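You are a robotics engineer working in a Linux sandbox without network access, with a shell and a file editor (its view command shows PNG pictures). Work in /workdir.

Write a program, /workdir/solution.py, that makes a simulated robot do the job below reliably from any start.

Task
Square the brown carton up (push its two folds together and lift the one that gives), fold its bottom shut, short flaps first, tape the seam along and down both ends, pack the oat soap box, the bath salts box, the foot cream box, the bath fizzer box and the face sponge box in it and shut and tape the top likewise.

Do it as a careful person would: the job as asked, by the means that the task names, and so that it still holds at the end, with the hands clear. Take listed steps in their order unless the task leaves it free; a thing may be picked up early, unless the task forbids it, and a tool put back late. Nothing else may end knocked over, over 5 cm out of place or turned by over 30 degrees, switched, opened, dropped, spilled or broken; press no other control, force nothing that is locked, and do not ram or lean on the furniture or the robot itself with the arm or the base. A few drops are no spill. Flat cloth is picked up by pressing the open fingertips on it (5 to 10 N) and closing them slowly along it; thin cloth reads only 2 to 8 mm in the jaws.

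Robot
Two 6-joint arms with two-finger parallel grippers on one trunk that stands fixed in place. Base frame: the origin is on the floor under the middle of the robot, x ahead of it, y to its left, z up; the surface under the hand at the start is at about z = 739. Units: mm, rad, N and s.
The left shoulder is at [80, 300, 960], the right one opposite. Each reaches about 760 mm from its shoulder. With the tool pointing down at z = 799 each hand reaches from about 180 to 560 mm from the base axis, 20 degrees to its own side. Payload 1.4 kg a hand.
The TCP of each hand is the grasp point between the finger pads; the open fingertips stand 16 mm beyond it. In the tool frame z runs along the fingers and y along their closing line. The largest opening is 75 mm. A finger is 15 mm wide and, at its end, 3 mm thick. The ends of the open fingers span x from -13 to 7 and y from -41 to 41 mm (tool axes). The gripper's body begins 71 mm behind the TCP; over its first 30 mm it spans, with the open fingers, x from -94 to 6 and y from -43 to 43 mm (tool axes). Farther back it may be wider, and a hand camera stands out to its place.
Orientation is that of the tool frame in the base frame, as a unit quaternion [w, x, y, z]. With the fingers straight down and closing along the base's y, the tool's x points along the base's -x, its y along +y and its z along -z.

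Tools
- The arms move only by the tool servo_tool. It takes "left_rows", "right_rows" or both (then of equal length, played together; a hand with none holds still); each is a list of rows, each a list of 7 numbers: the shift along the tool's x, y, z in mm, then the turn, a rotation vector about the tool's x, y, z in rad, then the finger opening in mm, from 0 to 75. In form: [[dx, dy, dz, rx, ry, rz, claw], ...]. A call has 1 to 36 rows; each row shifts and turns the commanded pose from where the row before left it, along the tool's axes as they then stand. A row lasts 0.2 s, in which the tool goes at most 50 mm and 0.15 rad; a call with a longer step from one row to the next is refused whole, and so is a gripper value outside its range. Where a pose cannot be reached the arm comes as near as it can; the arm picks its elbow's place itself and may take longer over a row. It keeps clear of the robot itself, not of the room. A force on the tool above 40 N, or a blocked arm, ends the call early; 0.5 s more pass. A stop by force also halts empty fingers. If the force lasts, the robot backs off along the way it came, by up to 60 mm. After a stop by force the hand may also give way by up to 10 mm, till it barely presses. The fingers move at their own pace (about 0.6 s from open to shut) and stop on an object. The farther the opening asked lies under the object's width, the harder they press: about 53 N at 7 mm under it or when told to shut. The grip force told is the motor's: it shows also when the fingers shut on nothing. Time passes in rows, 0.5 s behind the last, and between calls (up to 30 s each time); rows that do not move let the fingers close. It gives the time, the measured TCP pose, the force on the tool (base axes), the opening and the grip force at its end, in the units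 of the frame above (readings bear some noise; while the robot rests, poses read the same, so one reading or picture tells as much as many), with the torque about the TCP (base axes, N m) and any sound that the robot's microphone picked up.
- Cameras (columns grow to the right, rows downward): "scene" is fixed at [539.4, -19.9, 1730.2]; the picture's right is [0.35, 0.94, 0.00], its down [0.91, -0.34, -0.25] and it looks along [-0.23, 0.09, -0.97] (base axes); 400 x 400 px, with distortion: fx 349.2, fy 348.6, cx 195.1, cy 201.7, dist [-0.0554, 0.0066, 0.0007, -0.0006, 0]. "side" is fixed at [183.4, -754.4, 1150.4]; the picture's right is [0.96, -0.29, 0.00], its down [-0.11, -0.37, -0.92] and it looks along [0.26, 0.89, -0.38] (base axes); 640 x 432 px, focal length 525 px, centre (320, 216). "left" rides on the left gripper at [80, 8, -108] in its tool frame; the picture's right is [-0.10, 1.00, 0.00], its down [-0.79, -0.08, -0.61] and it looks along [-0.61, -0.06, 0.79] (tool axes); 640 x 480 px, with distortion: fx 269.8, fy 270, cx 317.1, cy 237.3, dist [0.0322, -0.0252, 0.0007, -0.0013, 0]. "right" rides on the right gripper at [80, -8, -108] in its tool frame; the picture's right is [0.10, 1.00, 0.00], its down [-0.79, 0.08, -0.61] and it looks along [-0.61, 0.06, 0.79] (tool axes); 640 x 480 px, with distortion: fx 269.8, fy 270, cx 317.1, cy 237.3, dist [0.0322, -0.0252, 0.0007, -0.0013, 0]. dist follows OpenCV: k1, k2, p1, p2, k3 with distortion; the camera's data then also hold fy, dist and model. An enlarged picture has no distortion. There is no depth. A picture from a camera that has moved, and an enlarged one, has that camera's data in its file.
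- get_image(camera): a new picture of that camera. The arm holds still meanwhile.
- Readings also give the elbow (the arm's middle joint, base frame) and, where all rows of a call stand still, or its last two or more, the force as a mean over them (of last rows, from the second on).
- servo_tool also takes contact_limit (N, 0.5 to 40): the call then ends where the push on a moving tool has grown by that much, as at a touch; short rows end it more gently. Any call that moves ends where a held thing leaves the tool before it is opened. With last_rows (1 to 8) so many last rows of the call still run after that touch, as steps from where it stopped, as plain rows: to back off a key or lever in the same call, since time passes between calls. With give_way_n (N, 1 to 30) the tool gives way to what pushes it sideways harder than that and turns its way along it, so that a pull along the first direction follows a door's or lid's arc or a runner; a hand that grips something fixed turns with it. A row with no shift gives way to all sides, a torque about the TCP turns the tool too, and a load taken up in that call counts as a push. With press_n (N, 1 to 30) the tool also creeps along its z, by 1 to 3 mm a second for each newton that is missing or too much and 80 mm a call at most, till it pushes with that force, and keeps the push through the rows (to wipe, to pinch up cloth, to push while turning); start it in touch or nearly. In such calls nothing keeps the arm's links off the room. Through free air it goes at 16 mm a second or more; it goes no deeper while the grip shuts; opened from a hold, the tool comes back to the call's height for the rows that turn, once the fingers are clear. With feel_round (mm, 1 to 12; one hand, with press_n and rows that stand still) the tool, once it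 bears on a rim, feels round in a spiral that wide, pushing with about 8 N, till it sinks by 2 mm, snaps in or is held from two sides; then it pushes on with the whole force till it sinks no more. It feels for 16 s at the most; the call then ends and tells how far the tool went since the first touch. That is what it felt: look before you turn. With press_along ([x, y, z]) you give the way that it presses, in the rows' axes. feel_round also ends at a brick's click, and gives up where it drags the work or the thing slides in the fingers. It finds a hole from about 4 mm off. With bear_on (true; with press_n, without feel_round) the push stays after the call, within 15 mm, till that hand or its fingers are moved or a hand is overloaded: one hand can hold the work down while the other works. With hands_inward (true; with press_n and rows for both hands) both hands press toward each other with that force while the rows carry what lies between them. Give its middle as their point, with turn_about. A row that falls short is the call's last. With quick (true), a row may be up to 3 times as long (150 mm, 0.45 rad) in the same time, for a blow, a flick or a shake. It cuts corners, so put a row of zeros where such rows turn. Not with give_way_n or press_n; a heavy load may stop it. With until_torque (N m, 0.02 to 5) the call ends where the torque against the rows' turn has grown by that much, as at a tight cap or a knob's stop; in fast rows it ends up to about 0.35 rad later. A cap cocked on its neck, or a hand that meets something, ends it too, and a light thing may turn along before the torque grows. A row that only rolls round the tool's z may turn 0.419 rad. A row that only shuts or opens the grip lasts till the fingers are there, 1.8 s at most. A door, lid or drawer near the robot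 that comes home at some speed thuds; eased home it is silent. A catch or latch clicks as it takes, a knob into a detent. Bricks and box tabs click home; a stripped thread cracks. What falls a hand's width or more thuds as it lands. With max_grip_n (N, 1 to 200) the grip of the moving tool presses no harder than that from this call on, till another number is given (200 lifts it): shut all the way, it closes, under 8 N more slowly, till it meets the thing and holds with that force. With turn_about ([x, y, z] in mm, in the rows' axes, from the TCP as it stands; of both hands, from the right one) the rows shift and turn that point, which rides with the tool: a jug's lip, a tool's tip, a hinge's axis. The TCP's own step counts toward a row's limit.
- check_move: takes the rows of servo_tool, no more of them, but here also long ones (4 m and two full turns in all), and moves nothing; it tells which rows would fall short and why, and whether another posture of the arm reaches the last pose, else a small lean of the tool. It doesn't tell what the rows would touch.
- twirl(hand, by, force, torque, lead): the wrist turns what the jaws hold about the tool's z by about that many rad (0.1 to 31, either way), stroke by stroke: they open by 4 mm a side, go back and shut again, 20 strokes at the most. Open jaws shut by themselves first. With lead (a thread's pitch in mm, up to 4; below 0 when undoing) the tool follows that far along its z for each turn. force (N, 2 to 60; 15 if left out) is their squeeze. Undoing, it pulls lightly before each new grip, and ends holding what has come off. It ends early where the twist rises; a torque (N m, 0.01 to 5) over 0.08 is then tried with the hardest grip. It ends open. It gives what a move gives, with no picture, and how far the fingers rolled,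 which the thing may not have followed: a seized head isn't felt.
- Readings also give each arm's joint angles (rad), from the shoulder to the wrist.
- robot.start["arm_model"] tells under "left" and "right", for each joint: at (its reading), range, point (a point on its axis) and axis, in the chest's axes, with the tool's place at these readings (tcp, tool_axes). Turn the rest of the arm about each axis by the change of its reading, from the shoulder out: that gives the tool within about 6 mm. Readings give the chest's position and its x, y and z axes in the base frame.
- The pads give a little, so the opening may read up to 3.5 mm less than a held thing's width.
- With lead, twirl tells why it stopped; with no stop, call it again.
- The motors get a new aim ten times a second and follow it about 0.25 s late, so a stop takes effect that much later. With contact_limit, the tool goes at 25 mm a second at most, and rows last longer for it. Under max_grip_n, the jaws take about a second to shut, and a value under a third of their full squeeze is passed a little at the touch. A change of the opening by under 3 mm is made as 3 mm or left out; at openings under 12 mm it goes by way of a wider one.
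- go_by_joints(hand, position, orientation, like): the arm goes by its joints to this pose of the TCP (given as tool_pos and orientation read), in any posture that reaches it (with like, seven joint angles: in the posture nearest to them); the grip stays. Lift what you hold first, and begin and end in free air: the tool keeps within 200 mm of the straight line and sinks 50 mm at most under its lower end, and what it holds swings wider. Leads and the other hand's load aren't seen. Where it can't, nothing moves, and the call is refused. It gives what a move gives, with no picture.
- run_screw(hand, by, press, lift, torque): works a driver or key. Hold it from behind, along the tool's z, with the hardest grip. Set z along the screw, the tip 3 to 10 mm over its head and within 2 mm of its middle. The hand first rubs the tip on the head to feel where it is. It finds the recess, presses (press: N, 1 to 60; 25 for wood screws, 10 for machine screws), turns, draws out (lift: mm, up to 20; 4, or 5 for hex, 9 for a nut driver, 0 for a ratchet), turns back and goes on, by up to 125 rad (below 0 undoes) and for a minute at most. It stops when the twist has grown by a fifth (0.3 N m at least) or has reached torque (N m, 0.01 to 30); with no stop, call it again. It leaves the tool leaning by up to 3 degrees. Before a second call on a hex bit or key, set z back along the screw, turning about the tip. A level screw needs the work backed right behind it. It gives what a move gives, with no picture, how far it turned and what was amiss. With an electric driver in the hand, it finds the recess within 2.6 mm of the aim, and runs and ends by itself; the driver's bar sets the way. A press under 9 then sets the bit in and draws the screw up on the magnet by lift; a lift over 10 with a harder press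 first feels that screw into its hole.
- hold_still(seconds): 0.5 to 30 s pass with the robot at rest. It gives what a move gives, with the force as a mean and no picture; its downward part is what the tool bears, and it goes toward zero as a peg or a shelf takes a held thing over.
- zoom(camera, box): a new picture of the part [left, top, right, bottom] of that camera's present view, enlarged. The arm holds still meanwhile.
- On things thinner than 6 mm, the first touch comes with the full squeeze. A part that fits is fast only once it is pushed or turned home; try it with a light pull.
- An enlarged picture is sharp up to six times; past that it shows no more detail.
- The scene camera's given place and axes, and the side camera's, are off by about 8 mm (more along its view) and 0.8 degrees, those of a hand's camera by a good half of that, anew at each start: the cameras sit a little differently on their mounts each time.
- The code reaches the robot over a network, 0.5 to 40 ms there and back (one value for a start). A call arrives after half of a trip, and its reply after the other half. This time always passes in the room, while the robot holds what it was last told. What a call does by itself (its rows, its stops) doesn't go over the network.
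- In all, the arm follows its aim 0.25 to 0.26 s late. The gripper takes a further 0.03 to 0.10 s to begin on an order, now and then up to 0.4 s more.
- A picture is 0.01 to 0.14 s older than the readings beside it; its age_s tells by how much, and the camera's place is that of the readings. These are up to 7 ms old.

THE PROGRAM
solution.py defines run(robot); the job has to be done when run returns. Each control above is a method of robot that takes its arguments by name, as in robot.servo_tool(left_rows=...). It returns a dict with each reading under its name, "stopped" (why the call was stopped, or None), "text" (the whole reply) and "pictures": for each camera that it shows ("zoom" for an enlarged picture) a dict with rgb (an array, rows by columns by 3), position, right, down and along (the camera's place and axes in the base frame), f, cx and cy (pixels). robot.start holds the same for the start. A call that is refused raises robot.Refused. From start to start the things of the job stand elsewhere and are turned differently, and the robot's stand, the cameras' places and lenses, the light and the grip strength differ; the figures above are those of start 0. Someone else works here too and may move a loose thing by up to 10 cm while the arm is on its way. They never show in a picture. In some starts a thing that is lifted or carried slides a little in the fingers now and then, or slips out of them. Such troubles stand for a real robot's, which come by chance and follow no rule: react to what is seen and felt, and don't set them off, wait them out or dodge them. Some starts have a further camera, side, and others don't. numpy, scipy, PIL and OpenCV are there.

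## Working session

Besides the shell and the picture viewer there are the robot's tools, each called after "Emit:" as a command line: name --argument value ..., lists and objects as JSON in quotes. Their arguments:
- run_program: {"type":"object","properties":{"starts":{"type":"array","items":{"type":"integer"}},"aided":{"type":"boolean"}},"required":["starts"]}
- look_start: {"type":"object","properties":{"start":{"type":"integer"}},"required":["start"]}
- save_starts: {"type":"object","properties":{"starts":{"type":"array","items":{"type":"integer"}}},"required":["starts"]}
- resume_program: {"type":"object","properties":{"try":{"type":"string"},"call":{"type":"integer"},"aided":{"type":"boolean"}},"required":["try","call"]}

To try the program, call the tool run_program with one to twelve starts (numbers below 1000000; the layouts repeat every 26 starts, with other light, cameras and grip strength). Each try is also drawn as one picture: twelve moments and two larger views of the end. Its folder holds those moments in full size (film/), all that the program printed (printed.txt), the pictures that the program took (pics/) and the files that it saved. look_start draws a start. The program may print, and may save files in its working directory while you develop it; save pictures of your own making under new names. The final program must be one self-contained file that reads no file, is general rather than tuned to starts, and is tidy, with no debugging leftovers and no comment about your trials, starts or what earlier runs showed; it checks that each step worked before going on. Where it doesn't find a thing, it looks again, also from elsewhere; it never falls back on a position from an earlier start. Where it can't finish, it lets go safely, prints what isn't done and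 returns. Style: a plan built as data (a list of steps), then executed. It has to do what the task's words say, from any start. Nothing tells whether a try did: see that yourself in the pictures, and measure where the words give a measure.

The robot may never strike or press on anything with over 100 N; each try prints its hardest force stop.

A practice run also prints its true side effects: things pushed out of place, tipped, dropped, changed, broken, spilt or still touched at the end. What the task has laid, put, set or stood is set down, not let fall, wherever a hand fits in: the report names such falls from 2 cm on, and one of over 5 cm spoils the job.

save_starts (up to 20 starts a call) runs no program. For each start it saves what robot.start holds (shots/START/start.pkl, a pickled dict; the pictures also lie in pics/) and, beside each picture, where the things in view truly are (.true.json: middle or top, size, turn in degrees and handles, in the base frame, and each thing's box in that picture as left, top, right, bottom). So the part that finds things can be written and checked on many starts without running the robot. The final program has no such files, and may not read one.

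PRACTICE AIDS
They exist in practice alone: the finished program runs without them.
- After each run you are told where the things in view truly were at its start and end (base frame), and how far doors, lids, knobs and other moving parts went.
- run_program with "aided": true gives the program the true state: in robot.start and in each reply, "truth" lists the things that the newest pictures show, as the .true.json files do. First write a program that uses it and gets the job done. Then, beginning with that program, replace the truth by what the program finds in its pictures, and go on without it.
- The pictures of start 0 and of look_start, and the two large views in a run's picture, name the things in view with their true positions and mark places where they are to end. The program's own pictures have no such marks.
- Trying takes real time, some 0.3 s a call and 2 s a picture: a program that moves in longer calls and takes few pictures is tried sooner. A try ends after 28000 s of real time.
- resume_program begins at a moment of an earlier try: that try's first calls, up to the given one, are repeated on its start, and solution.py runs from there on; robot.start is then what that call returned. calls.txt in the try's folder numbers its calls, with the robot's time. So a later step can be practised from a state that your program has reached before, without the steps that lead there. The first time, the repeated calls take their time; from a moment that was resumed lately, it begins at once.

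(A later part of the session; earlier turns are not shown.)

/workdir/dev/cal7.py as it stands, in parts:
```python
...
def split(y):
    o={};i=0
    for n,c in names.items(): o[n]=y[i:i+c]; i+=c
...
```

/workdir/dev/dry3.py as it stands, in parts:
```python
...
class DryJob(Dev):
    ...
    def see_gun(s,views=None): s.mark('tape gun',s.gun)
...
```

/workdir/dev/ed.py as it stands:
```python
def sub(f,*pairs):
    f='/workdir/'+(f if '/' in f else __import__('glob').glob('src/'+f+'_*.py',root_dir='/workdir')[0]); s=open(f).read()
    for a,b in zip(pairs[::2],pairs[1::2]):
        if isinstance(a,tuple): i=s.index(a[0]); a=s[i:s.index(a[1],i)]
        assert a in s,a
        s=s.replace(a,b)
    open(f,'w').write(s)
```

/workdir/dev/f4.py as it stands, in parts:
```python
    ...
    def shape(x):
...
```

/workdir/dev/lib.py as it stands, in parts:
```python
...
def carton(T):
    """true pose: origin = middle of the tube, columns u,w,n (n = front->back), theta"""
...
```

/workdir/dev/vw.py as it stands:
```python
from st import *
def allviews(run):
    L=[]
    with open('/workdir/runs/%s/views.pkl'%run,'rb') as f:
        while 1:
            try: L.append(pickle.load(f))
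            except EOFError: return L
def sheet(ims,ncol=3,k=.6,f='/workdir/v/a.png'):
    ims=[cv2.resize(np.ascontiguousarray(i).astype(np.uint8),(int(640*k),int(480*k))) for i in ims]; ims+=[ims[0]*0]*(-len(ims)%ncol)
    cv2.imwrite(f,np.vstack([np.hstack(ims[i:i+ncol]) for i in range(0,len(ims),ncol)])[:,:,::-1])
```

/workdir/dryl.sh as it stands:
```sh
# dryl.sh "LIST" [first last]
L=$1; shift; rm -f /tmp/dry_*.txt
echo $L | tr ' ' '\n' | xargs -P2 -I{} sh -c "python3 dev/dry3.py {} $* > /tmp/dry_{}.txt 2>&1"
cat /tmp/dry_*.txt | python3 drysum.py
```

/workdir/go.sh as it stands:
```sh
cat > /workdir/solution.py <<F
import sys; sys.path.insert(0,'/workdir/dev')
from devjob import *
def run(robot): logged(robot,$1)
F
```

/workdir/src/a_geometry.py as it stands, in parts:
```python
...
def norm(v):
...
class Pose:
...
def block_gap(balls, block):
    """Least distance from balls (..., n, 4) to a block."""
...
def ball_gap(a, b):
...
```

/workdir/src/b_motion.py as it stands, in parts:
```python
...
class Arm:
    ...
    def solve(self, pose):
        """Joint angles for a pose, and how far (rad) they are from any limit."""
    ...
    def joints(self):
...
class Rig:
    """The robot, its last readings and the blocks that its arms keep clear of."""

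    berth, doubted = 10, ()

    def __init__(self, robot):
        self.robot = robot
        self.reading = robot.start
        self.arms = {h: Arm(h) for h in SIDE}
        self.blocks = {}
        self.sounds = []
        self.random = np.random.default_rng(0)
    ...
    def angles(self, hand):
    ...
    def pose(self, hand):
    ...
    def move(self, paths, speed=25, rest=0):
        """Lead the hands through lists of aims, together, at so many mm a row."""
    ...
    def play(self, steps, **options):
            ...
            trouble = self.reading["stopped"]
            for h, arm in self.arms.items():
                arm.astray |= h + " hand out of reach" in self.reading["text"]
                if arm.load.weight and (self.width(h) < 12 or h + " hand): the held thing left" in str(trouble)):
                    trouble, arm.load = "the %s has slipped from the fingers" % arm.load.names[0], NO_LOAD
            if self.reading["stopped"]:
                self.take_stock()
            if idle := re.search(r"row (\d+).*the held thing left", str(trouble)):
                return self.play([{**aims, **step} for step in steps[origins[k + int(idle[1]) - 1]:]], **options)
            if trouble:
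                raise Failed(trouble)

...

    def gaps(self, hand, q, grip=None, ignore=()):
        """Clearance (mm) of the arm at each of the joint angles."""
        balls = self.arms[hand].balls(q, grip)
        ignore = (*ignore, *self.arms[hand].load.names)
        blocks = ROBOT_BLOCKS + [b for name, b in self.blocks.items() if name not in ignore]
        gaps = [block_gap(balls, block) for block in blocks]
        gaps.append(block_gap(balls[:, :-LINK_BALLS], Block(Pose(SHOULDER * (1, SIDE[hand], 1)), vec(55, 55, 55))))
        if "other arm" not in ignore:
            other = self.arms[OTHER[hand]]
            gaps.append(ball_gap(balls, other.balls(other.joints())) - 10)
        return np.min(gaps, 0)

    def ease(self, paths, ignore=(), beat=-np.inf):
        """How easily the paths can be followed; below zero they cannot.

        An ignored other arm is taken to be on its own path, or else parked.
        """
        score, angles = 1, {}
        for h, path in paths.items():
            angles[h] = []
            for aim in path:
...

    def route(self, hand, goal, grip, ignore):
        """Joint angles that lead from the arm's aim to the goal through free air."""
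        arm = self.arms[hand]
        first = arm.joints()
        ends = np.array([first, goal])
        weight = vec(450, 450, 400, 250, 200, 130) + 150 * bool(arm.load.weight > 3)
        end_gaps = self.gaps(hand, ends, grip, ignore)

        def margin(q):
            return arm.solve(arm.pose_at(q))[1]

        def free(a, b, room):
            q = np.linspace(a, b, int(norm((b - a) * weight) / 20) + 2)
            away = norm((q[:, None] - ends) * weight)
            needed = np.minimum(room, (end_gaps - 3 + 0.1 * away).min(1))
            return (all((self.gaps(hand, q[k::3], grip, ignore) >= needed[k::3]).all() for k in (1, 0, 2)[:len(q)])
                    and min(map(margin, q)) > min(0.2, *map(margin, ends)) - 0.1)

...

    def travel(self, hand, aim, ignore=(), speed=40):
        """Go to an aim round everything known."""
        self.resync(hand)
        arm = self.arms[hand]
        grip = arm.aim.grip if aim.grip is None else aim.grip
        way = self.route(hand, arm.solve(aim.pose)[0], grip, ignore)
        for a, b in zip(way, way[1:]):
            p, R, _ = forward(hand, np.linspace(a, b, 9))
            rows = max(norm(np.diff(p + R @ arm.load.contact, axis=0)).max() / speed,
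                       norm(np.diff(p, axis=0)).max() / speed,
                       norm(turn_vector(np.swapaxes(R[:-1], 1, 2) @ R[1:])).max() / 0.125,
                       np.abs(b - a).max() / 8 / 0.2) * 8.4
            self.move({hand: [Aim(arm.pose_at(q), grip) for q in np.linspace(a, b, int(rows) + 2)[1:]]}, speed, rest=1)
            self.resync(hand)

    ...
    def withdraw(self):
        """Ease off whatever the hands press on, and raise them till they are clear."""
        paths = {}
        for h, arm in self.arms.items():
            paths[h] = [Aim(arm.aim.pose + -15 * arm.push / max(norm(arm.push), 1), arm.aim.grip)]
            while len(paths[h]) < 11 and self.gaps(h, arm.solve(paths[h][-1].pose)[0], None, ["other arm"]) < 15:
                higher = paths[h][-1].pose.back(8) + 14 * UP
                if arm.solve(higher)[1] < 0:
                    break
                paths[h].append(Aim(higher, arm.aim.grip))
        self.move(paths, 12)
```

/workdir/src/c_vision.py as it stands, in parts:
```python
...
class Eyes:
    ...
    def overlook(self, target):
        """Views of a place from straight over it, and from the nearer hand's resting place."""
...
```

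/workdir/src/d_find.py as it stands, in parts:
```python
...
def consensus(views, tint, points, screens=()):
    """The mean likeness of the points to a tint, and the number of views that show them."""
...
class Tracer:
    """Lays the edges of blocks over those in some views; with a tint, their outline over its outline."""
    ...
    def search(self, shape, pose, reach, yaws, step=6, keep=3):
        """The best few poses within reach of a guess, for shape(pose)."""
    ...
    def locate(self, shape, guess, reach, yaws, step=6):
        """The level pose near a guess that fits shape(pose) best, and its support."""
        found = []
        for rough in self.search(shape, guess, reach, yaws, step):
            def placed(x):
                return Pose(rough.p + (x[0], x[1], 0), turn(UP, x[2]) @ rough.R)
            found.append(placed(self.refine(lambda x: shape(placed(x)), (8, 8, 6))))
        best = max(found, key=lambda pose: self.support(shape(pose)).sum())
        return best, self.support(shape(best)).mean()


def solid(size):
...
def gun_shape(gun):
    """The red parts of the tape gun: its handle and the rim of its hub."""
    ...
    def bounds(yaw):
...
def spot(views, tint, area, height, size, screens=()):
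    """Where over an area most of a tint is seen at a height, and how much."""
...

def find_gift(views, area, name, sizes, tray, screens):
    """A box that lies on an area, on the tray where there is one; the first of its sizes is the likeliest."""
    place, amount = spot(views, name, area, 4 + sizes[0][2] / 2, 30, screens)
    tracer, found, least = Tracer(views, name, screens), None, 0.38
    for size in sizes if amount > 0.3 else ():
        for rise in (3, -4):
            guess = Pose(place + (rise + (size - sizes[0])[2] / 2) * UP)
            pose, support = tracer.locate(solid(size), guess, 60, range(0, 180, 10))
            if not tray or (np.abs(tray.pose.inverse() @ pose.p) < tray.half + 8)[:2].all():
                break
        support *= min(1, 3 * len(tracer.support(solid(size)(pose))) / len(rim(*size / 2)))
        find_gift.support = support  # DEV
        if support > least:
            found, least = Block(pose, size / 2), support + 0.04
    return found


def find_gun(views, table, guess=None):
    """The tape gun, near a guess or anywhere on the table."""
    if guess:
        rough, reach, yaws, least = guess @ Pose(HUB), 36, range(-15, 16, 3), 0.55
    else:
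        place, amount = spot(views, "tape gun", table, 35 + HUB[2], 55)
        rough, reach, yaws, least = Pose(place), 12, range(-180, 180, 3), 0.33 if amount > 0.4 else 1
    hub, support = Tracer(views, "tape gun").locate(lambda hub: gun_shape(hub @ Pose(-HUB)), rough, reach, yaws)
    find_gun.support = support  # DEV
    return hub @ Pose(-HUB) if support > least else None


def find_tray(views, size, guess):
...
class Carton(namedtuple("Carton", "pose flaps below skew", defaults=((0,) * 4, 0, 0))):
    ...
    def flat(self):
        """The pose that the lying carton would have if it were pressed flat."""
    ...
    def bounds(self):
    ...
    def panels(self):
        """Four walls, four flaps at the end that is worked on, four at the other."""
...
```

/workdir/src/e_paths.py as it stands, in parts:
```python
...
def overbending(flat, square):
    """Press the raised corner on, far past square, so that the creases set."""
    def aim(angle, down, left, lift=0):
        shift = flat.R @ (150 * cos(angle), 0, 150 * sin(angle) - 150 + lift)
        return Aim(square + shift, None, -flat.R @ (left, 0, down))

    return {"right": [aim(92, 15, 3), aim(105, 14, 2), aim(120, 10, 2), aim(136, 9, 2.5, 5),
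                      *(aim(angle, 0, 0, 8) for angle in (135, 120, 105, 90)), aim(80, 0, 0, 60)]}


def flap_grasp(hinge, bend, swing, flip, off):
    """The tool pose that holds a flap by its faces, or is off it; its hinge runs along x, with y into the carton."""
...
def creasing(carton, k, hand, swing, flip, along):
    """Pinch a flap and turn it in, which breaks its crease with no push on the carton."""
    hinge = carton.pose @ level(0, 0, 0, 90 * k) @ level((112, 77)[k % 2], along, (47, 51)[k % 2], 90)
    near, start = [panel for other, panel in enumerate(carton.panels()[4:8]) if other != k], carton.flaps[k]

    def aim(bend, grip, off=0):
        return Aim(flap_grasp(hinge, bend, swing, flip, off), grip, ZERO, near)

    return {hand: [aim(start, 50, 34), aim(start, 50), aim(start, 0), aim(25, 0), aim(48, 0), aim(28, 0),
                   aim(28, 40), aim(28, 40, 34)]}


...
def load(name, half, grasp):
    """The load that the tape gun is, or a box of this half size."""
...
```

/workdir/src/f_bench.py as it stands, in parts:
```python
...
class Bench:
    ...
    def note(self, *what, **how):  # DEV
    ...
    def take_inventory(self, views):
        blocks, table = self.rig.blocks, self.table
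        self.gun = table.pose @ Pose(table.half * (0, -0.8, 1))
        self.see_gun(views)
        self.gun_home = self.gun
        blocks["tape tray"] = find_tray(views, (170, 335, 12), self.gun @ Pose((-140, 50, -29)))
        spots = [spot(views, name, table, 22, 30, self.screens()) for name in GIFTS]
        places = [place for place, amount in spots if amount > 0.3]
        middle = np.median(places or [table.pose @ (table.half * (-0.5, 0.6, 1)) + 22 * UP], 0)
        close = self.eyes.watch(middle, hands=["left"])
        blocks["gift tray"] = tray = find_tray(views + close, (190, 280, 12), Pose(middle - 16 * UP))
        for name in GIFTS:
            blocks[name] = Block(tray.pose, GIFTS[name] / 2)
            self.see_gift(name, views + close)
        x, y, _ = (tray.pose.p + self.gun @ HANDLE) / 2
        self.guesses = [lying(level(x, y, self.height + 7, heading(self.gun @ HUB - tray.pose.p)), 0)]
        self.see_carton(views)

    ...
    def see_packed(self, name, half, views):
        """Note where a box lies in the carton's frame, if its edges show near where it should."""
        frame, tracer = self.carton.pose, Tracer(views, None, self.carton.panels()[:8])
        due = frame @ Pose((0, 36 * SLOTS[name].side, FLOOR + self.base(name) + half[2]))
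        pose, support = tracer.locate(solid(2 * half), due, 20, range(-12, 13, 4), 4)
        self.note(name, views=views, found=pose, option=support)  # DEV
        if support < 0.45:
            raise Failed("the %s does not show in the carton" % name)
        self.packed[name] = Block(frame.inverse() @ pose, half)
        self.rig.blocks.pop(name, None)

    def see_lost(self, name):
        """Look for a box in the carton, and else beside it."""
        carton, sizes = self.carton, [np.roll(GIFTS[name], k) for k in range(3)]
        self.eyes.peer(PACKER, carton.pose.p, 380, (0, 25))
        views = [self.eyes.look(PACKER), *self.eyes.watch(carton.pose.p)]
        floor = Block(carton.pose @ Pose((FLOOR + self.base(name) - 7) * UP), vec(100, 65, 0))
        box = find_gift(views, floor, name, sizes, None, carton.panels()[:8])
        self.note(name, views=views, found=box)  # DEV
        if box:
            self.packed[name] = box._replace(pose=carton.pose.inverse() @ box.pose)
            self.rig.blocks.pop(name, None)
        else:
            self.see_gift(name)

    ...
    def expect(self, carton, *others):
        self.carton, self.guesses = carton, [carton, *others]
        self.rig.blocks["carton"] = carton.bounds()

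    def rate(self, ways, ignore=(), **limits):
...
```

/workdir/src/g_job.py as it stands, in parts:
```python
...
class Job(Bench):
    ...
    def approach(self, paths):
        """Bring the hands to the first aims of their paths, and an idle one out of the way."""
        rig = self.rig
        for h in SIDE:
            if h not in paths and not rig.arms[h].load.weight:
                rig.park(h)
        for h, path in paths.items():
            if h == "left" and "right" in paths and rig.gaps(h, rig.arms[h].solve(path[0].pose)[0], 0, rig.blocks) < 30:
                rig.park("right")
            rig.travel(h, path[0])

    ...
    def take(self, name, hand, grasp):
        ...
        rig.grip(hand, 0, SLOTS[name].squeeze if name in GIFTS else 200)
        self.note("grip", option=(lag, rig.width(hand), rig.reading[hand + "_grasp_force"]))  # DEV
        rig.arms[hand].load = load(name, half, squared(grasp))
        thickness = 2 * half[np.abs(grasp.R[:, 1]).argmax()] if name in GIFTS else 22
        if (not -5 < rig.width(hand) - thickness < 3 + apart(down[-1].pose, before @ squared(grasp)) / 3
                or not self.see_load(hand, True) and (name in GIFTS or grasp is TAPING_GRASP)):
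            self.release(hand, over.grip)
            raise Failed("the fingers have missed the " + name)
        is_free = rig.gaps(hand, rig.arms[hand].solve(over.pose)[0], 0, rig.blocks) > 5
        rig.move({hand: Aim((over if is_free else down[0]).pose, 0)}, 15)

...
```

View /workdir/v/a.png

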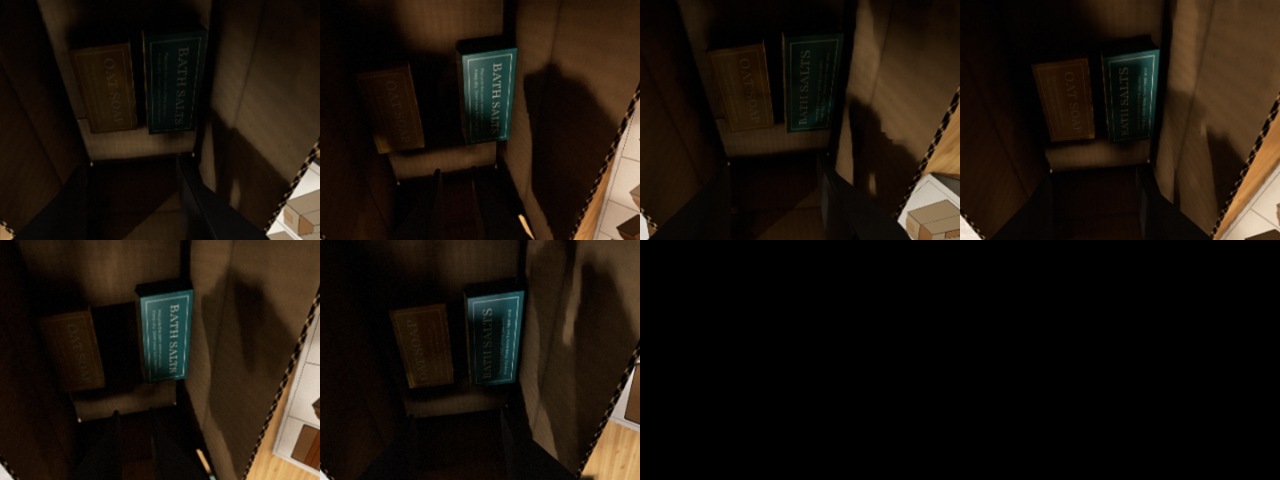

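```bash
cd /workdir && grep -n "\.gaps(" src/*.py dev/dry3.py | cut -c1-150; python3 - <<'E'
import sys; sys.path.insert(0,'dev')
from ed import *
sub('b',('    def gaps(self','    def ease(self'),'''    def gaps(self, hand, q, grip=None, ignore=(), more=()):
        """Clearance (mm) of the arm from each thing, at each of the joint angles."""
        balls = self.arms[hand].balls(q, grip)
        ignore = (*ignore, *self.arms[hand].load.names)
        blocks = [*ROBOT_BLOCKS, *more, *(b for name, b in self.blocks.items() if name not in ignore)]
        gaps = [block_gap(balls, block) for block in blocks]
        gaps.append(block_gap(balls[:, :-LINK_BALLS], Block(Pose(SHOULDER * (1, SIDE[hand], 1)), vec(55, 55, 55))))
        if "other arm" not in ignore:
            other = self.arms[OTHER[hand]]
            gaps.append(ball_gap(balls, other.balls(other.joints())) - 10)
        return np.array(gaps)

''',
'''    def route(self, hand, goal, grip, ignore):
        """Joint angles that lead from the arm's aim to the goal through free air."""''','''    def route(self, hand, goal, grip):
        """Joint angles that lead from the arm's aim to the goal through free air.

        Near either end the arm may be about as close to each thing as it is there.
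        """''',
'end_gaps = self.gaps(hand, ends, grip, ignore)','gaps = functools.partial(self.gaps, hand, grip=grip, more=self.panels)\n        end_gaps = gaps(ends)',
'(end_gaps - 3 + 0.1 * away).min(1))','(end_gaps[:, None] - 3 + 0.1 * away).min(2))',
'(self.gaps(hand, q[k::3], grip, ignore) >= needed[k::3])','(gaps(q[k::3]) >= needed[:, k::3])',
'def travel(self, hand, aim, ignore=(), speed=40):','def travel(self, hand, aim, speed=40):',
'arm.solve(aim.pose)[0], grip, ignore)','arm.solve(aim.pose)[0], grip)',
'None, ["other arm"]) < 15:','None, ["other arm"]).min() < 15:',
'berth, doubted = 10, ()','berth, doubted, panels = 10, (), ()',
'''                return self.play([{**aims, **step} for step in steps[origins[k + int(idle[1]) - 1]:]], **options)
''','''                rest = [{**aims, **step} for step in steps[origins[k + int(idle[1]) - 1]:]]
                self.move(rest[0], 10)
                return self.play(rest, **options)
''')
sub('g','0, rig.blocks) < 30:','0, rig.blocks).min() < 30:','0, rig.blocks) > 5','0, rig.blocks).min() > 5')
sub('f','''        self.rig.blocks["carton"] = carton.bounds()
''','''        self.rig.blocks["carton"], self.rig.panels = carton.bounds(), carton.panels()[:8]
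''',
'''        pose, support = tracer.locate(solid(2 * half), due, 20, range(-12, 13, 4), 4)
''','''        pose, support = tracer.locate(lambda at: [Block(at + half * UP, half * (1, 1, 0))], due, 16, range(-12, 13, 4), 4)
''',
'if its edges show near where it should."""','if its top shows near where it should."""',
'''        box = find_gift(views, floor, name, sizes, None, carton.panels()[:8])
        self.note(name, views=views, found=box)  # DEV
''','''        clear = [view for view in views if spot([view], name, floor, sizes[0][2], 30, self.rig.panels)[1] > 0.3]
        box = clear and find_gift(clear, floor, name, sizes, None, self.rig.panels, 0)
        self.note(name, views=views, found=box)  # DEV
''',
'Tracer(views, None, self.carton.panels()[:8])','Tracer(views, None, self.rig.panels)',
'''        self.see_gun(views)
        self.gun_home = self.gun
        blocks["tape tray"] = find_tray(views, ''','''        self.see_gun(views)
        close = self.eyes.overlook(self.gun @ HEEL)
        self.see_gun(views + close)
        self.gun_home = self.gun
        blocks["tape tray"] = find_tray(views + close, ''')
sub('d','def find_gift(views, area, name, sizes, tray, screens):','def find_gift(views, area, name, sizes, tray, screens, least=0.38):',
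'''    tracer, found, least = Tracer(views, name, screens), None, 0.38
    for size in sizes if amount > 0.3 else ():''','''    tracer, found = Tracer(views, name, screens), None
    for size in sizes if amount > 0.8 * least else ():''',
'''        best = max(found, key=lambda pose: self.support(shape(pose)).sum())
''','''        best = max(found, key=lambda pose: (norm(pose.p - guess.p) < 1.5 * reach, self.support(shape(pose)).sum()))
''',
'''    hub, support = Tracer(views, "tape gun").locate(lambda hub: gun_shape(hub @ Pose(-HUB)), rough, reach, yaws)
    find_gun.support = support  # DEV
    return hub @ Pose(-HUB) if support > least else None
''','''    tracer = Tracer(views, "tape gun")
    hub, support = tracer.locate(lambda hub: gun_shape(hub @ Pose(-HUB)), rough, reach, yaws)
    gun = hub @ Pose(-HUB)
    handle, _ = consensus(views, "tape gun", gun @ (HANDLE + np.outer(range(-50, 51, 10), EX)))
    find_gun.support = support, handle.mean()  # DEV
    return gun if support > least and (guess or handle.mean() > 0.3) else None
''')
sub('e','''        shift = flat.R @ (150 * cos(angle), 0, 150 * sin(angle) - 150 + lift)
        return Aim(square + shift, None, ''','''        shift = flat.R @ (150 * cos(angle) - 1, 0, 150 * sin(angle) - 152 + lift)
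        return Aim(square + shift, 61, ''',
'"""Press the raised corner on, far past square, so that the creases set."""','"""Press the raised corner on with loosened fingers, far past square, so that the creases set."""',
'''    near, start = [panel for other, panel in enumerate(carton.panels()[4:8]) if other != k], carton.flaps[k]

    def aim(bend, grip, off=0):
        return Aim(flap_grasp(hinge, bend, swing, flip, off), grip, ZERO, near)

    return {hand: [aim(start, 50, 34), aim(start, 50), aim(start, 0), aim(25, 0), aim(48, 0), aim(28, 0),
                   aim(28, 40), aim(28, 40, 34)]}
''','''    flaps, start = carton.panels()[4:8], carton.flaps[k]

    def aim(bend, grip, off=0, near=flaps[:k] + flaps[k + 1:]):
        return Aim(flap_grasp(hinge, bend, swing, flip, off), grip, ZERO, near)

    return {hand: [aim(start, 50, 34), aim(start, 50, 0, flaps), aim(start, 0), aim(25, 0), aim(48, 0), aim(28, 0),
                   aim(28, 40), aim(28, 40, 34)]}
''')
E
grep -n "travel(" src/*.py | cut -c1-140
cat > dev/tgun.py <<'E'
from vw import *
for f in sorted(glob.glob('/workdir/runs/11[69]_*/views.pkl')):
    run=f.split('/')[-2]; o=[]
    with open(f,'rb') as h:
        for i in range(4):
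            what,V,T,c,_,B,_=pickle.load(h)
            if what=='tape gun':
                g=find_gun(V,B['table']); t=T.get('red tape gun'); o.append('%.2f %.2f '%find_gun.support+(str((g@(-233,33,0)-t['handles'][0]).round()) if g and t else 'none'))
    print(run[-3:],*o,end=' | ')
E
cd dev; python3 tgun.py
```

```text
src/b_motion.py:258:            score = min(score, self.gaps(h, angles[h], grips[h], ignore).min() / 60,
src/b_motion.py:285:        end_gaps = self.gaps(hand, ends, grip, ignore)
src/b_motion.py:294:            return (all((self.gaps(hand, q[k::3], grip, ignore) >= needed[k::3]).all() for k in (1, 0, 2)[:len(q)])
src/b_motion.py:340:            while len(paths[h]) < 11 and self.gaps(h, arm.solve(paths[h][-1].pose)[0], None, ["other arm"]) < 15:
src/g_job.py:126:            if h == "left" and "right" in paths and rig.gaps(h, rig.arms[h].solve(path[0].pose)[0], 0, rig.blocks) < 30:
src/g_job.py:246:        is_free = rig.gaps(hand, rig.arms[hand].solve(over.pose)[0], 0, rig.blocks) > 5
src/b_motion.py:321:    def travel(self, hand, aim, speed=40):
src/b_motion.py:339:                self.travel(h, Aim(self.arms[h].pose_at(PARKED)))
src/c_vision.py:170:                return self.rig.travel(hand, paths[hand][0])
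src/f_bench.py:52:                rig.travel(h, Aim(tool_pose(h, q), 75))
src/g_job.py:128:            rig.travel(h, path[0])
src/g_job.py:537:        rig.travel("right", gun_at(READY))
src/g_job.py:542:        rig.travel("left", steady["left"][0])
104 0.79 1.00 [ 3.  0. -0.] | 105 0.78 1.00 [2. 1. 0.] | 106 0.79 1.00 none | 107 0.77 1.00 none | 108 0.81 1.00 [-1.  3.  0.] | 109 0.73 1.00 none | 110 0.80 0.36 none | 111 0.82 1.00 [ 1. -0.  1.] | 112 0.81 1.00 [ 2.  1. -1.] | 113 0.80 1.00 none | 121 0.77 1.00 none | 127 0.76 1.00 none | 114 0.83 1.00 none | 115 0.82 1.00 none | 116 0.82 1.00 [ 2. -0.  0.] | 117 0.77 1.00 none | 118 0.78 1.00 [ 5. -1.  1.] | 119 0.04 0.00 none 0.57 0.00 none | 120 0.83 1.00 [ 1.  2. -1.] | 122 0.81 1.00 [-2.  2.  0.] | 123 0.80 1.00 none | 124 0.82 1.00 [2. 2. 1.] | 125 0.80 1.00 [-0.  3. -1.] | 126 0.80 1.00 none | 
```

```bash
cd /workdir && (sh dryl.sh "10 17 4 23" > /tmp/dl.txt 2>&1; cat /tmp/dl.txt | cut -c1-300 | head -60); grep -h "creasing" /tmp/dry_10.txt /tmp/dry_17.txt | cut -c1-60 | tr '\n' ';'
```

```text
17(L17) slides 13 [2] ! ('left', 675, 352, 301, 131) margin 1.07 ['gift tray']; [6] ! ('right', 675, 539) margin -0.09 [];
23(L23) slides 9 [6] ! ('right', 675, 532, 481, 290, 264) margin 0.21 ['tape tray']; [6] ! ('right', 675, 532, 481, 290, 266, 251) margin 0.21 ['tape tray']; [6] ! ('right', 675, 532, 481, 290, 266, 252) margin 0.21 ['tape tray']; [6] ! ('right', 675, 533, 237) margin 0.06 ['tape tray']; [6] ! ('rig
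4(L4) slides 9 [13] ! ('left', 675, 612, 584, 289, 237) margin 0.21 ['gift tray'];
  creasing a flap 0.36 (left 24 1 0) cpu23;  creasing a flap 0.35 (left -24 -1 0) cpu24;  creasing a flap 0.25 (left -60 -1 0) cpu31;  creasing a flap 0.27 (left 36 1 0) cpu32;  creasing a flap 0.49 (left 36 1 0) cpu94;  creasing a flap 0.27 (left -36 -1 0) cpu95;  creasing a flap 0.25 (left -60 -1 -44) cpu128;  creasing a flap 0.27 (left 24 1 44) cpu128;  creasing a flap 0.51 (left 36 1 0) cpu97;  creasing a flap 0.49 (left -36 -1 0) cpu98;  creasing a flap 0.25 (left -60 -1 -44) cpu124;  creasing a flap 0.27 (left 36 1 44) cpu125;  creasing a flap 0.49 (left 36 1 0) cpu202;  creasing a flap 0.28 (left -36 -1 0) cpu203;  creasing a flap 0.25 (left -60 -1 -22) cpu219;  creasing a flap 0.27 (left 36 1 22) cpu220;
```

```bash
cd /workdir && tail -n 3 /tmp/dry_23.txt | cut -c1-100; cat > near.py <<'E'
import sys,re,glob
for f in sorted(glob.glob('runs/%s_*/log.txt'%sys.argv[1])):
    o=[];k=0
    for l in open(f):
        if l.startswith('=='): k=l.split()[1]
        if m:=re.match(r'  ([a-z ]+) (-?\d\.\d\d) \(',l):
            if float(m[2])<0.02: o.append('[%s]%s %s'%(k,m[1][:12],m[2]))
        if m:=re.match(r'   saw carton .* q([\d,-]+) \| err (-?\d+),(-?\d+),(-?\d+) a(-?[\d.]+)',l):
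            q=max(map(int,m[1].split(','))); a=abs(float(m[5])); a=min(a,abs(180-a))
            if q<52 or max(abs(int(m[i])) for i in(2,3,4))>6 or a>3: o.append('[%s]carton q%d %s,%s,%s a%.0f'%(k,q,m[2],m[3],m[4],a))
        if l.startswith('  tape '):
            v=[float(x) for x in re.findall(r'-?\d+\.',l)]
            if v and min(v)<16: o.append('[%s]tape %d'%(k,min(v)))
        if 'NOTHING' in l: o.append('[%s]no %s'%(k,l.split()[-3 if 'carton' in l else 2]))
        if l.startswith('  >>') and not re.search('snap|held thing',l): o.append('[%s]%s'%(k,l[5:50].strip()))
        if 'unseen' in l: o.append('[%s]unseen'%k)
    print(f.split('start')[1][:3],'; '.join(dict.fromkeys(o)))
E
python3 near.py 119
```

```text
  relay 0.25 (0.1 866,-70/30 [ 0.8  0.  -0.6]) cpu150
  grip  ([ 0. -0. -0.] 22 0.2) cpu150
  syncs 2
114 [0]carton q70 161,-86,5 a0; [3]station -0.05; [5]no carton
115 [6]unseen; [6]carton q62 -1,0,1 a3; [11]no soap; [11]the gap in t 0.00
116 [1]station -0.01; [1]station 0.01; [3]station -0.11; [3]standing the -0.02; [6]unseen; [19]unseen
117 [6]unseen; [19]unseen
118 [0]carton q62 27,99,3 a18; [1]station -0.05; [1]station -0.03; [1]station -0.00; [1]station -0.01; [1]squaring -0.04; [6]unseen; [7]station -0.01; [19]unseen
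119 [0]no gun; [1]station -0.28; [1]slide 0.01; [1]station -0.27; [1]station -0.29
120 [2]carton q58 4,-1,-8 a0; [6]carton q64 66,-4,-32 a4; [6]unseen; [6]carton q61 64,13,-28 a37; [19]unseen
122 [6]unseen; [18]right hand out of reach, approached as far as; [19]unseen
123 [2]no carton
124 [0]carton q67 53,89,3 a19; [6]unseen; [7]station -0.10; [19]unseen
125 [0]left hand out of reach, approached as far as; [0]refused left True 7 it found no way there; no; [6]unseen; [19]unseen
126 [6]unseen; [7]station -0.05; [15]no fizzer
```

```bash
cd /workdir && rm -rf old/src122; cp -r src old/src122 && sh go.sh "0,None,6" && rm -f runs/10[0-9]_*/views.pkl runs/09*/views.pkl.none
```

```text
(no output)
```

Emit:
run_program --starts '[128,129,130,132,133,134,140,141,145,147,149,153]' --aided true

```text
start 128: the program ran to its end; ended at 1792 s after 977 calls; force stops 0; side effects: none; picture: runs/122_start128/film.png
truly, at the start (base frame, mm): brown carton middle [451.0, -9.0, 749.0], turned -79.0 degrees; oat soap box middle [495.0, 423.0, 770.0], turned -80.0 degrees; brown carton inside top [407.0, -17.0, 826.0], turned -79.0 degrees; bath salts box middle [584.0, 439.0, 773.0], turned -75.0 degrees; foot cream box middle [559.0, 335.0, 770.0], turned -166.0 degrees; bath fizzer box middle [530.0, 247.0, 774.0], turned -172.0 degrees; face sponge box middle [618.0, 267.0, 769.0], turned -163.0 degrees; brown carton left bottom flap middle [361.0, 10.0, 755.0], turned to 0.0 degrees (shut 90.0, open 0.0); brown carton front bottom flap middle [363.0, -26.0, 749.0], turned to 0.0 degrees (shut 90.0, open 0.0); brown carton left wall middle [444.0, 25.0, 755.0], turned to 2.0 degrees (shut 90.0, open 0.0); brown carton back bottom flap middle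 [391.0, -173.0, 758.0], turned to 0.0 degrees (shut 90.0, open 0.0); brown carton right bottom flap middle [402.0, -207.0, 751.0], turned to -0.0 degrees (shut 90.0, open 0.0); brown carton back wall middle [478.0, -156.0, 758.0], turned to 178.0 degrees (shut 90.0, open 0.0); gift tray middle [556.0, 348.0, 754.0], turned -168.0 degrees; brown carton left top flap middle [527.0, 41.0, 755.0], turned to 0.0 degrees (shut 90.0, open 0.0); brown carton front top flap middle [538.0, 7.0, 749.0], turned to 0.0 degrees (shut 90.0, open 0.0)
truly, at the end (base frame, mm): brown carton middle [555.0, 24.0, 799.0], turned -39.0 degrees; oat soap box middle [473.0, -71.0, 770.0], turned -39.0 degrees; brown carton inside top [507.0, -36.0, 755.0], turned -39.0 degrees; bath salts box middle [535.0, 6.0, 773.0], turned 141.0 degrees; foot cream box middle [502.0, -35.0, 770.0], turned 141.0 degrees; bath fizzer box middle [488.0, -59.0, 806.0], turned 54.0 degrees; face sponge box middle [527.0, -4.0, 807.0], turned 50.0 degrees; brown carton back wall middle [459.0, -95.0, 799.0], turned to 89.9 degrees (shut 90.0, open 0.0); brown carton back top flap middle [483.0, -66.0, 850.0], turned to 90.3 degrees (shut 90.0, open 0.0); red tape gun middle [486.0, -379.0, 783.0], turned 1.0 degrees; tape tray middle [491.0, -380.0, 754.0], turned -92.0 degrees; brown carton left wall middle [420.0, 34.0, 799.0], turned to 90.1 degrees (shut 90.0, open 0.0); brown carton left top flap middle [450.0, 10.0, 846.0], turned to 90.2 degrees (shut 90.0, open 0.0); brown carton right top flap middle [565.0, -82.0, 846.0], turned to 90.2 degrees (shut 90.0, open 0.0); brown carton back bottom flap middle [483.0, -66.0, 749.0], turned to 90.0 degrees (shut 90.0, open 0.0); gift tray middle [556.0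, 348.0, 754.0], turned -168.0 degrees
truly, parts that move: brown carton left bottom flap turns from 90 (shut) to 0 (open) degrees: 0 at the start, 0 to 143.5 on the way, 89.7 at the end; brown carton front bottom flap turns from 90 (shut) to 0 (open) degrees: 0 at the start, -1 to 90.3 on the way, 90 at the end; brown carton left wall turns from 90 (shut) to 0 (open) degrees: 2 at the start, 2 to 135 on the way, 90.1 at the end; brown carton back bottom flap turns from 90 (shut) to 0 (open) degrees: 0 at the start, -2 to 90.3 on the way, 90 at the end; brown carton right bottom flap turns from 90 (shut) to 0 (open) degrees: -0 at the start, -0.6 to 145.5 on the way, 89.7 at the end; brown carton back wall turns from 90 (shut) to 0 (open) degrees: 178 at the start, 45 to 178 on the way, 89.9 at the end; brown carton left top flap turns from 90 (shut) to 0 (open) degrees: 0 at the start, -0.3 to 145.8 on the way, 90.2 at the end; brown carton front top flap turns from 90 (shut) to 0 (open) degrees: 0 at the start, -1.7 to 90.3 on the way, 90.3 at the end
last step 19

start 129: the program ran to its end; ended at 1790 s after 974 calls; force stops 0; side effects: none; picture: runs/122_start129/film.png
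truly, at the start (base frame, mm): brown carton middle [454.0, -90.0, 751.0], turned -91.0 degrees; oat soap box middle [657.0, 261.0, 773.0], turned 177.0 degrees; brown carton inside top [409.0, -89.0, 828.0], turned -91.0 degrees; bath salts box middle [654.0, 171.0, 776.0], turned -178.0 degrees; foot cream box middle [558.0, 217.0, 773.0], turned 91.0 degrees; bath fizzer box middle [478.0, 264.0, 777.0], turned 85.0 degrees; face sponge box middle [479.0, 174.0, 772.0], turned 94.0 degrees; brown carton left bottom flap middle [370.0, -53.0, 758.0], turned to 0.0 degrees (shut 90.0, open 0.0); brown carton front bottom flap middle [365.0, -88.0, 751.0], turned to 0.0 degrees (shut 90.0, open 0.0); brown carton left wall middle [455.0, -55.0, 758.0], turned to 2.0 degrees (shut 90.0, open 0.0); brown carton back bottom flap middle [362.0, -237.0, 760.0], turned to 0.0 degrees (shut 90.0, open 0.0); brown carton right bottom flap middle [365.0, -273.0, 754.0], turned to -0.0 degrees (shut 90.0, open 0.0); brown carton back wall middle [450.0, -240.0, 760.0], turned to 178.0 degrees (shut 90.0, open 0.0); brown carton left top flap middle [540.0, -57.0, 758.0], turned to 0.0 degrees (shut 90.0, open 0.0); brown carton front top flap middle [543.0, -92.0, 751.0], turned to 0.0 degrees (shut 90.0, open 0.0); brown carton right wall middle [450.0, -275.0, 754.0], turned to 2.0 degrees (shut 90.0, open 0.0)
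truly, at the end (base frame, mm): brown carton middle [552.0, 27.0, 802.0], turned -38.0 degrees; oat soap box middle [477.0, -73.0, 773.0], turned -38.0 degrees; brown carton inside top [505.0, -33.0, 757.0], turned -38.0 degrees; bath salts box middle [538.0, 5.0, 776.0], turned -38.0 degrees; foot cream box middle [506.0, -36.0, 773.0], turned 142.0 degrees; bath fizzer box middle [490.0, -58.0, 809.0], turned -39.0 degrees; face sponge box middle [531.0, -7.0, 810.0], turned -127.0 degrees; brown carton back wall middle [460.0, -95.0, 802.0], turned to 90.6 degrees (shut 90.0, open 0.0); red tape gun middle [436.0, -451.0, 786.0], turned 2.0 degrees; brown carton back top flap middle [483.0, -65.0, 852.0], turned to 90.3 degrees (shut 90.0, open 0.0); tape tray middle [436.0, -449.0, 756.0], turned -90.0 degrees; brown carton left wall middle [417.0, 34.0, 802.0], turned to 89.4 degrees (shut 90.0, open 0.0); brown carton left top flap middle [448.0, 11.0, 849.0], turned to 90.0 degrees (shut 90.0, open 0.0); brown carton right top flap middle [564.0, -79.0, 849.0], turned to 90.0 degrees (shut 90.0, open 0.0); brown carton back bottom flap middle [483.0, -65.0, 751.0], turned to 90.0 degrees (shut 90.0, open 0.0); brown carton front top flap middle [529.0, -3.0, 852.0], turned to 90.3 degrees (shut 90.0, open 0.0)
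truly, parts that move: brown carton left bottom flap turns from 90 (shut) to 0 (open) degrees: 0 at the start, 0 to 145.4 on the way, 89.7 at the end; brown carton front bottom flap turns from 90 (shut) to 0 (open) degrees: 0 at the start, -0.1 to 90.3 on the way, 90 at the end; brown carton left wall turns from 90 (shut) to 0 (open) degrees: 2 at the start, 2 to 135 on the way, 89.4 at the end; brown carton back bottom flap turns from 90 (shut) to 0 (open) degrees: 0 at the start, -1.9 to 90.3 on the way, 90 at the end; brown carton right bottom flap turns from 90 (shut) to 0 (open) degrees: -0 at the start, -0 to 143.4 on the way, 89.7 at the end; brown carton back wall turns from 90 (shut) to 0 (open) degrees: 178 at the start, 45 to 178 on the way, 90.6 at the end; brown carton left top flap turns from 90 (shut) to 0 (open) degrees: 0 at the start, 0 to 143.4 on the way, 90 at the end; brown carton front top flap turns from 90 (shut) to 0 (open) degrees: 0 at the start, -1.7 to 90.3 on the way, 90.3 at the end
[7] the fingertips have slipped
last step 19

start 130: the program ran to its end; ended at 1789 s after 942 calls; force stops 0; side effects: none; picture: runs/122_start130/film.png
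truly, at the start (base frame, mm): brown carton middle [398.0, -30.0, 746.0], turned -106.0 degrees; oat soap box middle [334.0, 368.0, 767.0], turned -111.0 degrees; brown carton inside top [355.0, -18.0, 823.0], turned -106.0 degrees; bath salts box middle [418.0, 337.0, 770.0], turned -106.0 degrees; foot cream box middle [344.0, 260.0, 767.0], turned 163.0 degrees; bath fizzer box middle [274.0, 200.0, 771.0], turned 157.0 degrees; face sponge box middle [359.0, 172.0, 766.0], turned 166.0 degrees; gift tray middle [348.0, 273.0, 751.0], turned 161.0 degrees; brown carton front bottom flap middle [313.0, -6.0, 746.0], turned to 0.0 degrees (shut 90.0, open 0.0); brown carton left bottom flap middle [326.0, 27.0, 753.0], turned to 0.0 degrees (shut 90.0, open 0.0); brown carton back bottom flap middle [272.0, -151.0, 755.0], turned to 0.0 degrees (shut 90.0, open 0.0); brown carton left wall middle [408.0, 4.0, 753.0], turned to 2.0 degrees (shut 90.0, open 0.0); brown carton right bottom flap middle [267.0, -185.0, 749.0], turned to -0.0 degrees (shut 90.0, open 0.0); brown carton back wall middle [358.0, -174.0, 755.0], turned to 178.0 degrees (shut 90.0, open 0.0); brown carton right wall middle [348.0, -208.0, 749.0], turned to 2.0 degrees (shut 90.0, open 0.0); brown carton left top flap middle [489.0, -19.0, 753.0], turned to 0.0 degrees (shut 90.0, open 0.0)
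truly, at the end (base frame, mm): brown carton middle [535.0, -39.0, 797.0], turned -51.0 degrees; oat soap box middle [439.0, -120.0, 767.0], turned -51.0 degrees; brown carton inside top [476.0, -88.0, 752.0], turned -51.0 degrees; bath salts box middle [516.0, -58.0, 770.0], turned 129.0 degrees; foot cream box middle [476.0, -90.0, 767.0], turned -51.0 degrees; bath fizzer box middle [454.0, -108.0, 803.0], turned -142.0 degrees; face sponge box middle [507.0, -67.0, 804.0], turned -50.0 degrees; gift tray middle [348.0, 275.0, 751.0], turned 161.0 degrees; brown carton back top flap middle [446.0, -112.0, 847.0], turned to 90.2 degrees (shut 90.0, open 0.0); brown carton back wall middle [417.0, -136.0, 797.0], turned to 90.0 degrees (shut 90.0, open 0.0); red tape gun middle [449.0, -399.0, 780.0], turned -7.0 degrees; brown carton left top flap middle [429.0, -31.0, 843.0], turned to 90.0 degrees (shut 90.0, open 0.0); brown carton right top flap middle [523.0, -144.0, 843.0], turned to 90.1 degrees (shut 90.0, open 0.0); tape tray middle [466.0, -402.0, 751.0], turned -99.0 degrees; brown carton front top flap middle [506.0, -63.0, 847.0], turned to 90.3 degrees (shut 90.0, open 0.0); brown carton back bottom flap middle [446.0, -112.0, 746.0], turned to 90.0 degrees (shut 90.0, open 0.0)
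truly, parts that move: brown carton front bottom flap turns from 90 (shut) to 0 (open) degrees: 0 at the start, 0 to 90.3 on the way, 90 at the end; brown carton left bottom flap turns from 90 (shut) to 0 (open) degrees: 0 at the start, -0.6 to 146.3 on the way, 89.7 at the end; brown carton back bottom flap turns from 90 (shut) to 0 (open) degrees: 0 at the start, -2.5 to 90.3 on the way, 90 at the end; brown carton left wall turns from 90 (shut) to 0 (open) degrees: 2 at the start, 2 to 135 on the way, 90 at the end; brown carton right bottom flap turns from 90 (shut) to 0 (open) degrees: -0 at the start, -0 to 143.4 on the way, 89.7 at the end; brown carton back wall turns from 90 (shut) to 0 (open) degrees: 178 at the start, 45 to 178 on the way, 90 at the end; brown carton right wall turns from 90 (shut) to 0 (open) degrees: 2 at the start, 2 to 135 on the way, 90 at the end; brown carton left top flap turns from 90 (shut) to 0 (open) degrees: 0 at the start, 0 to 143.2 on the way, 90 at the end
last step 19

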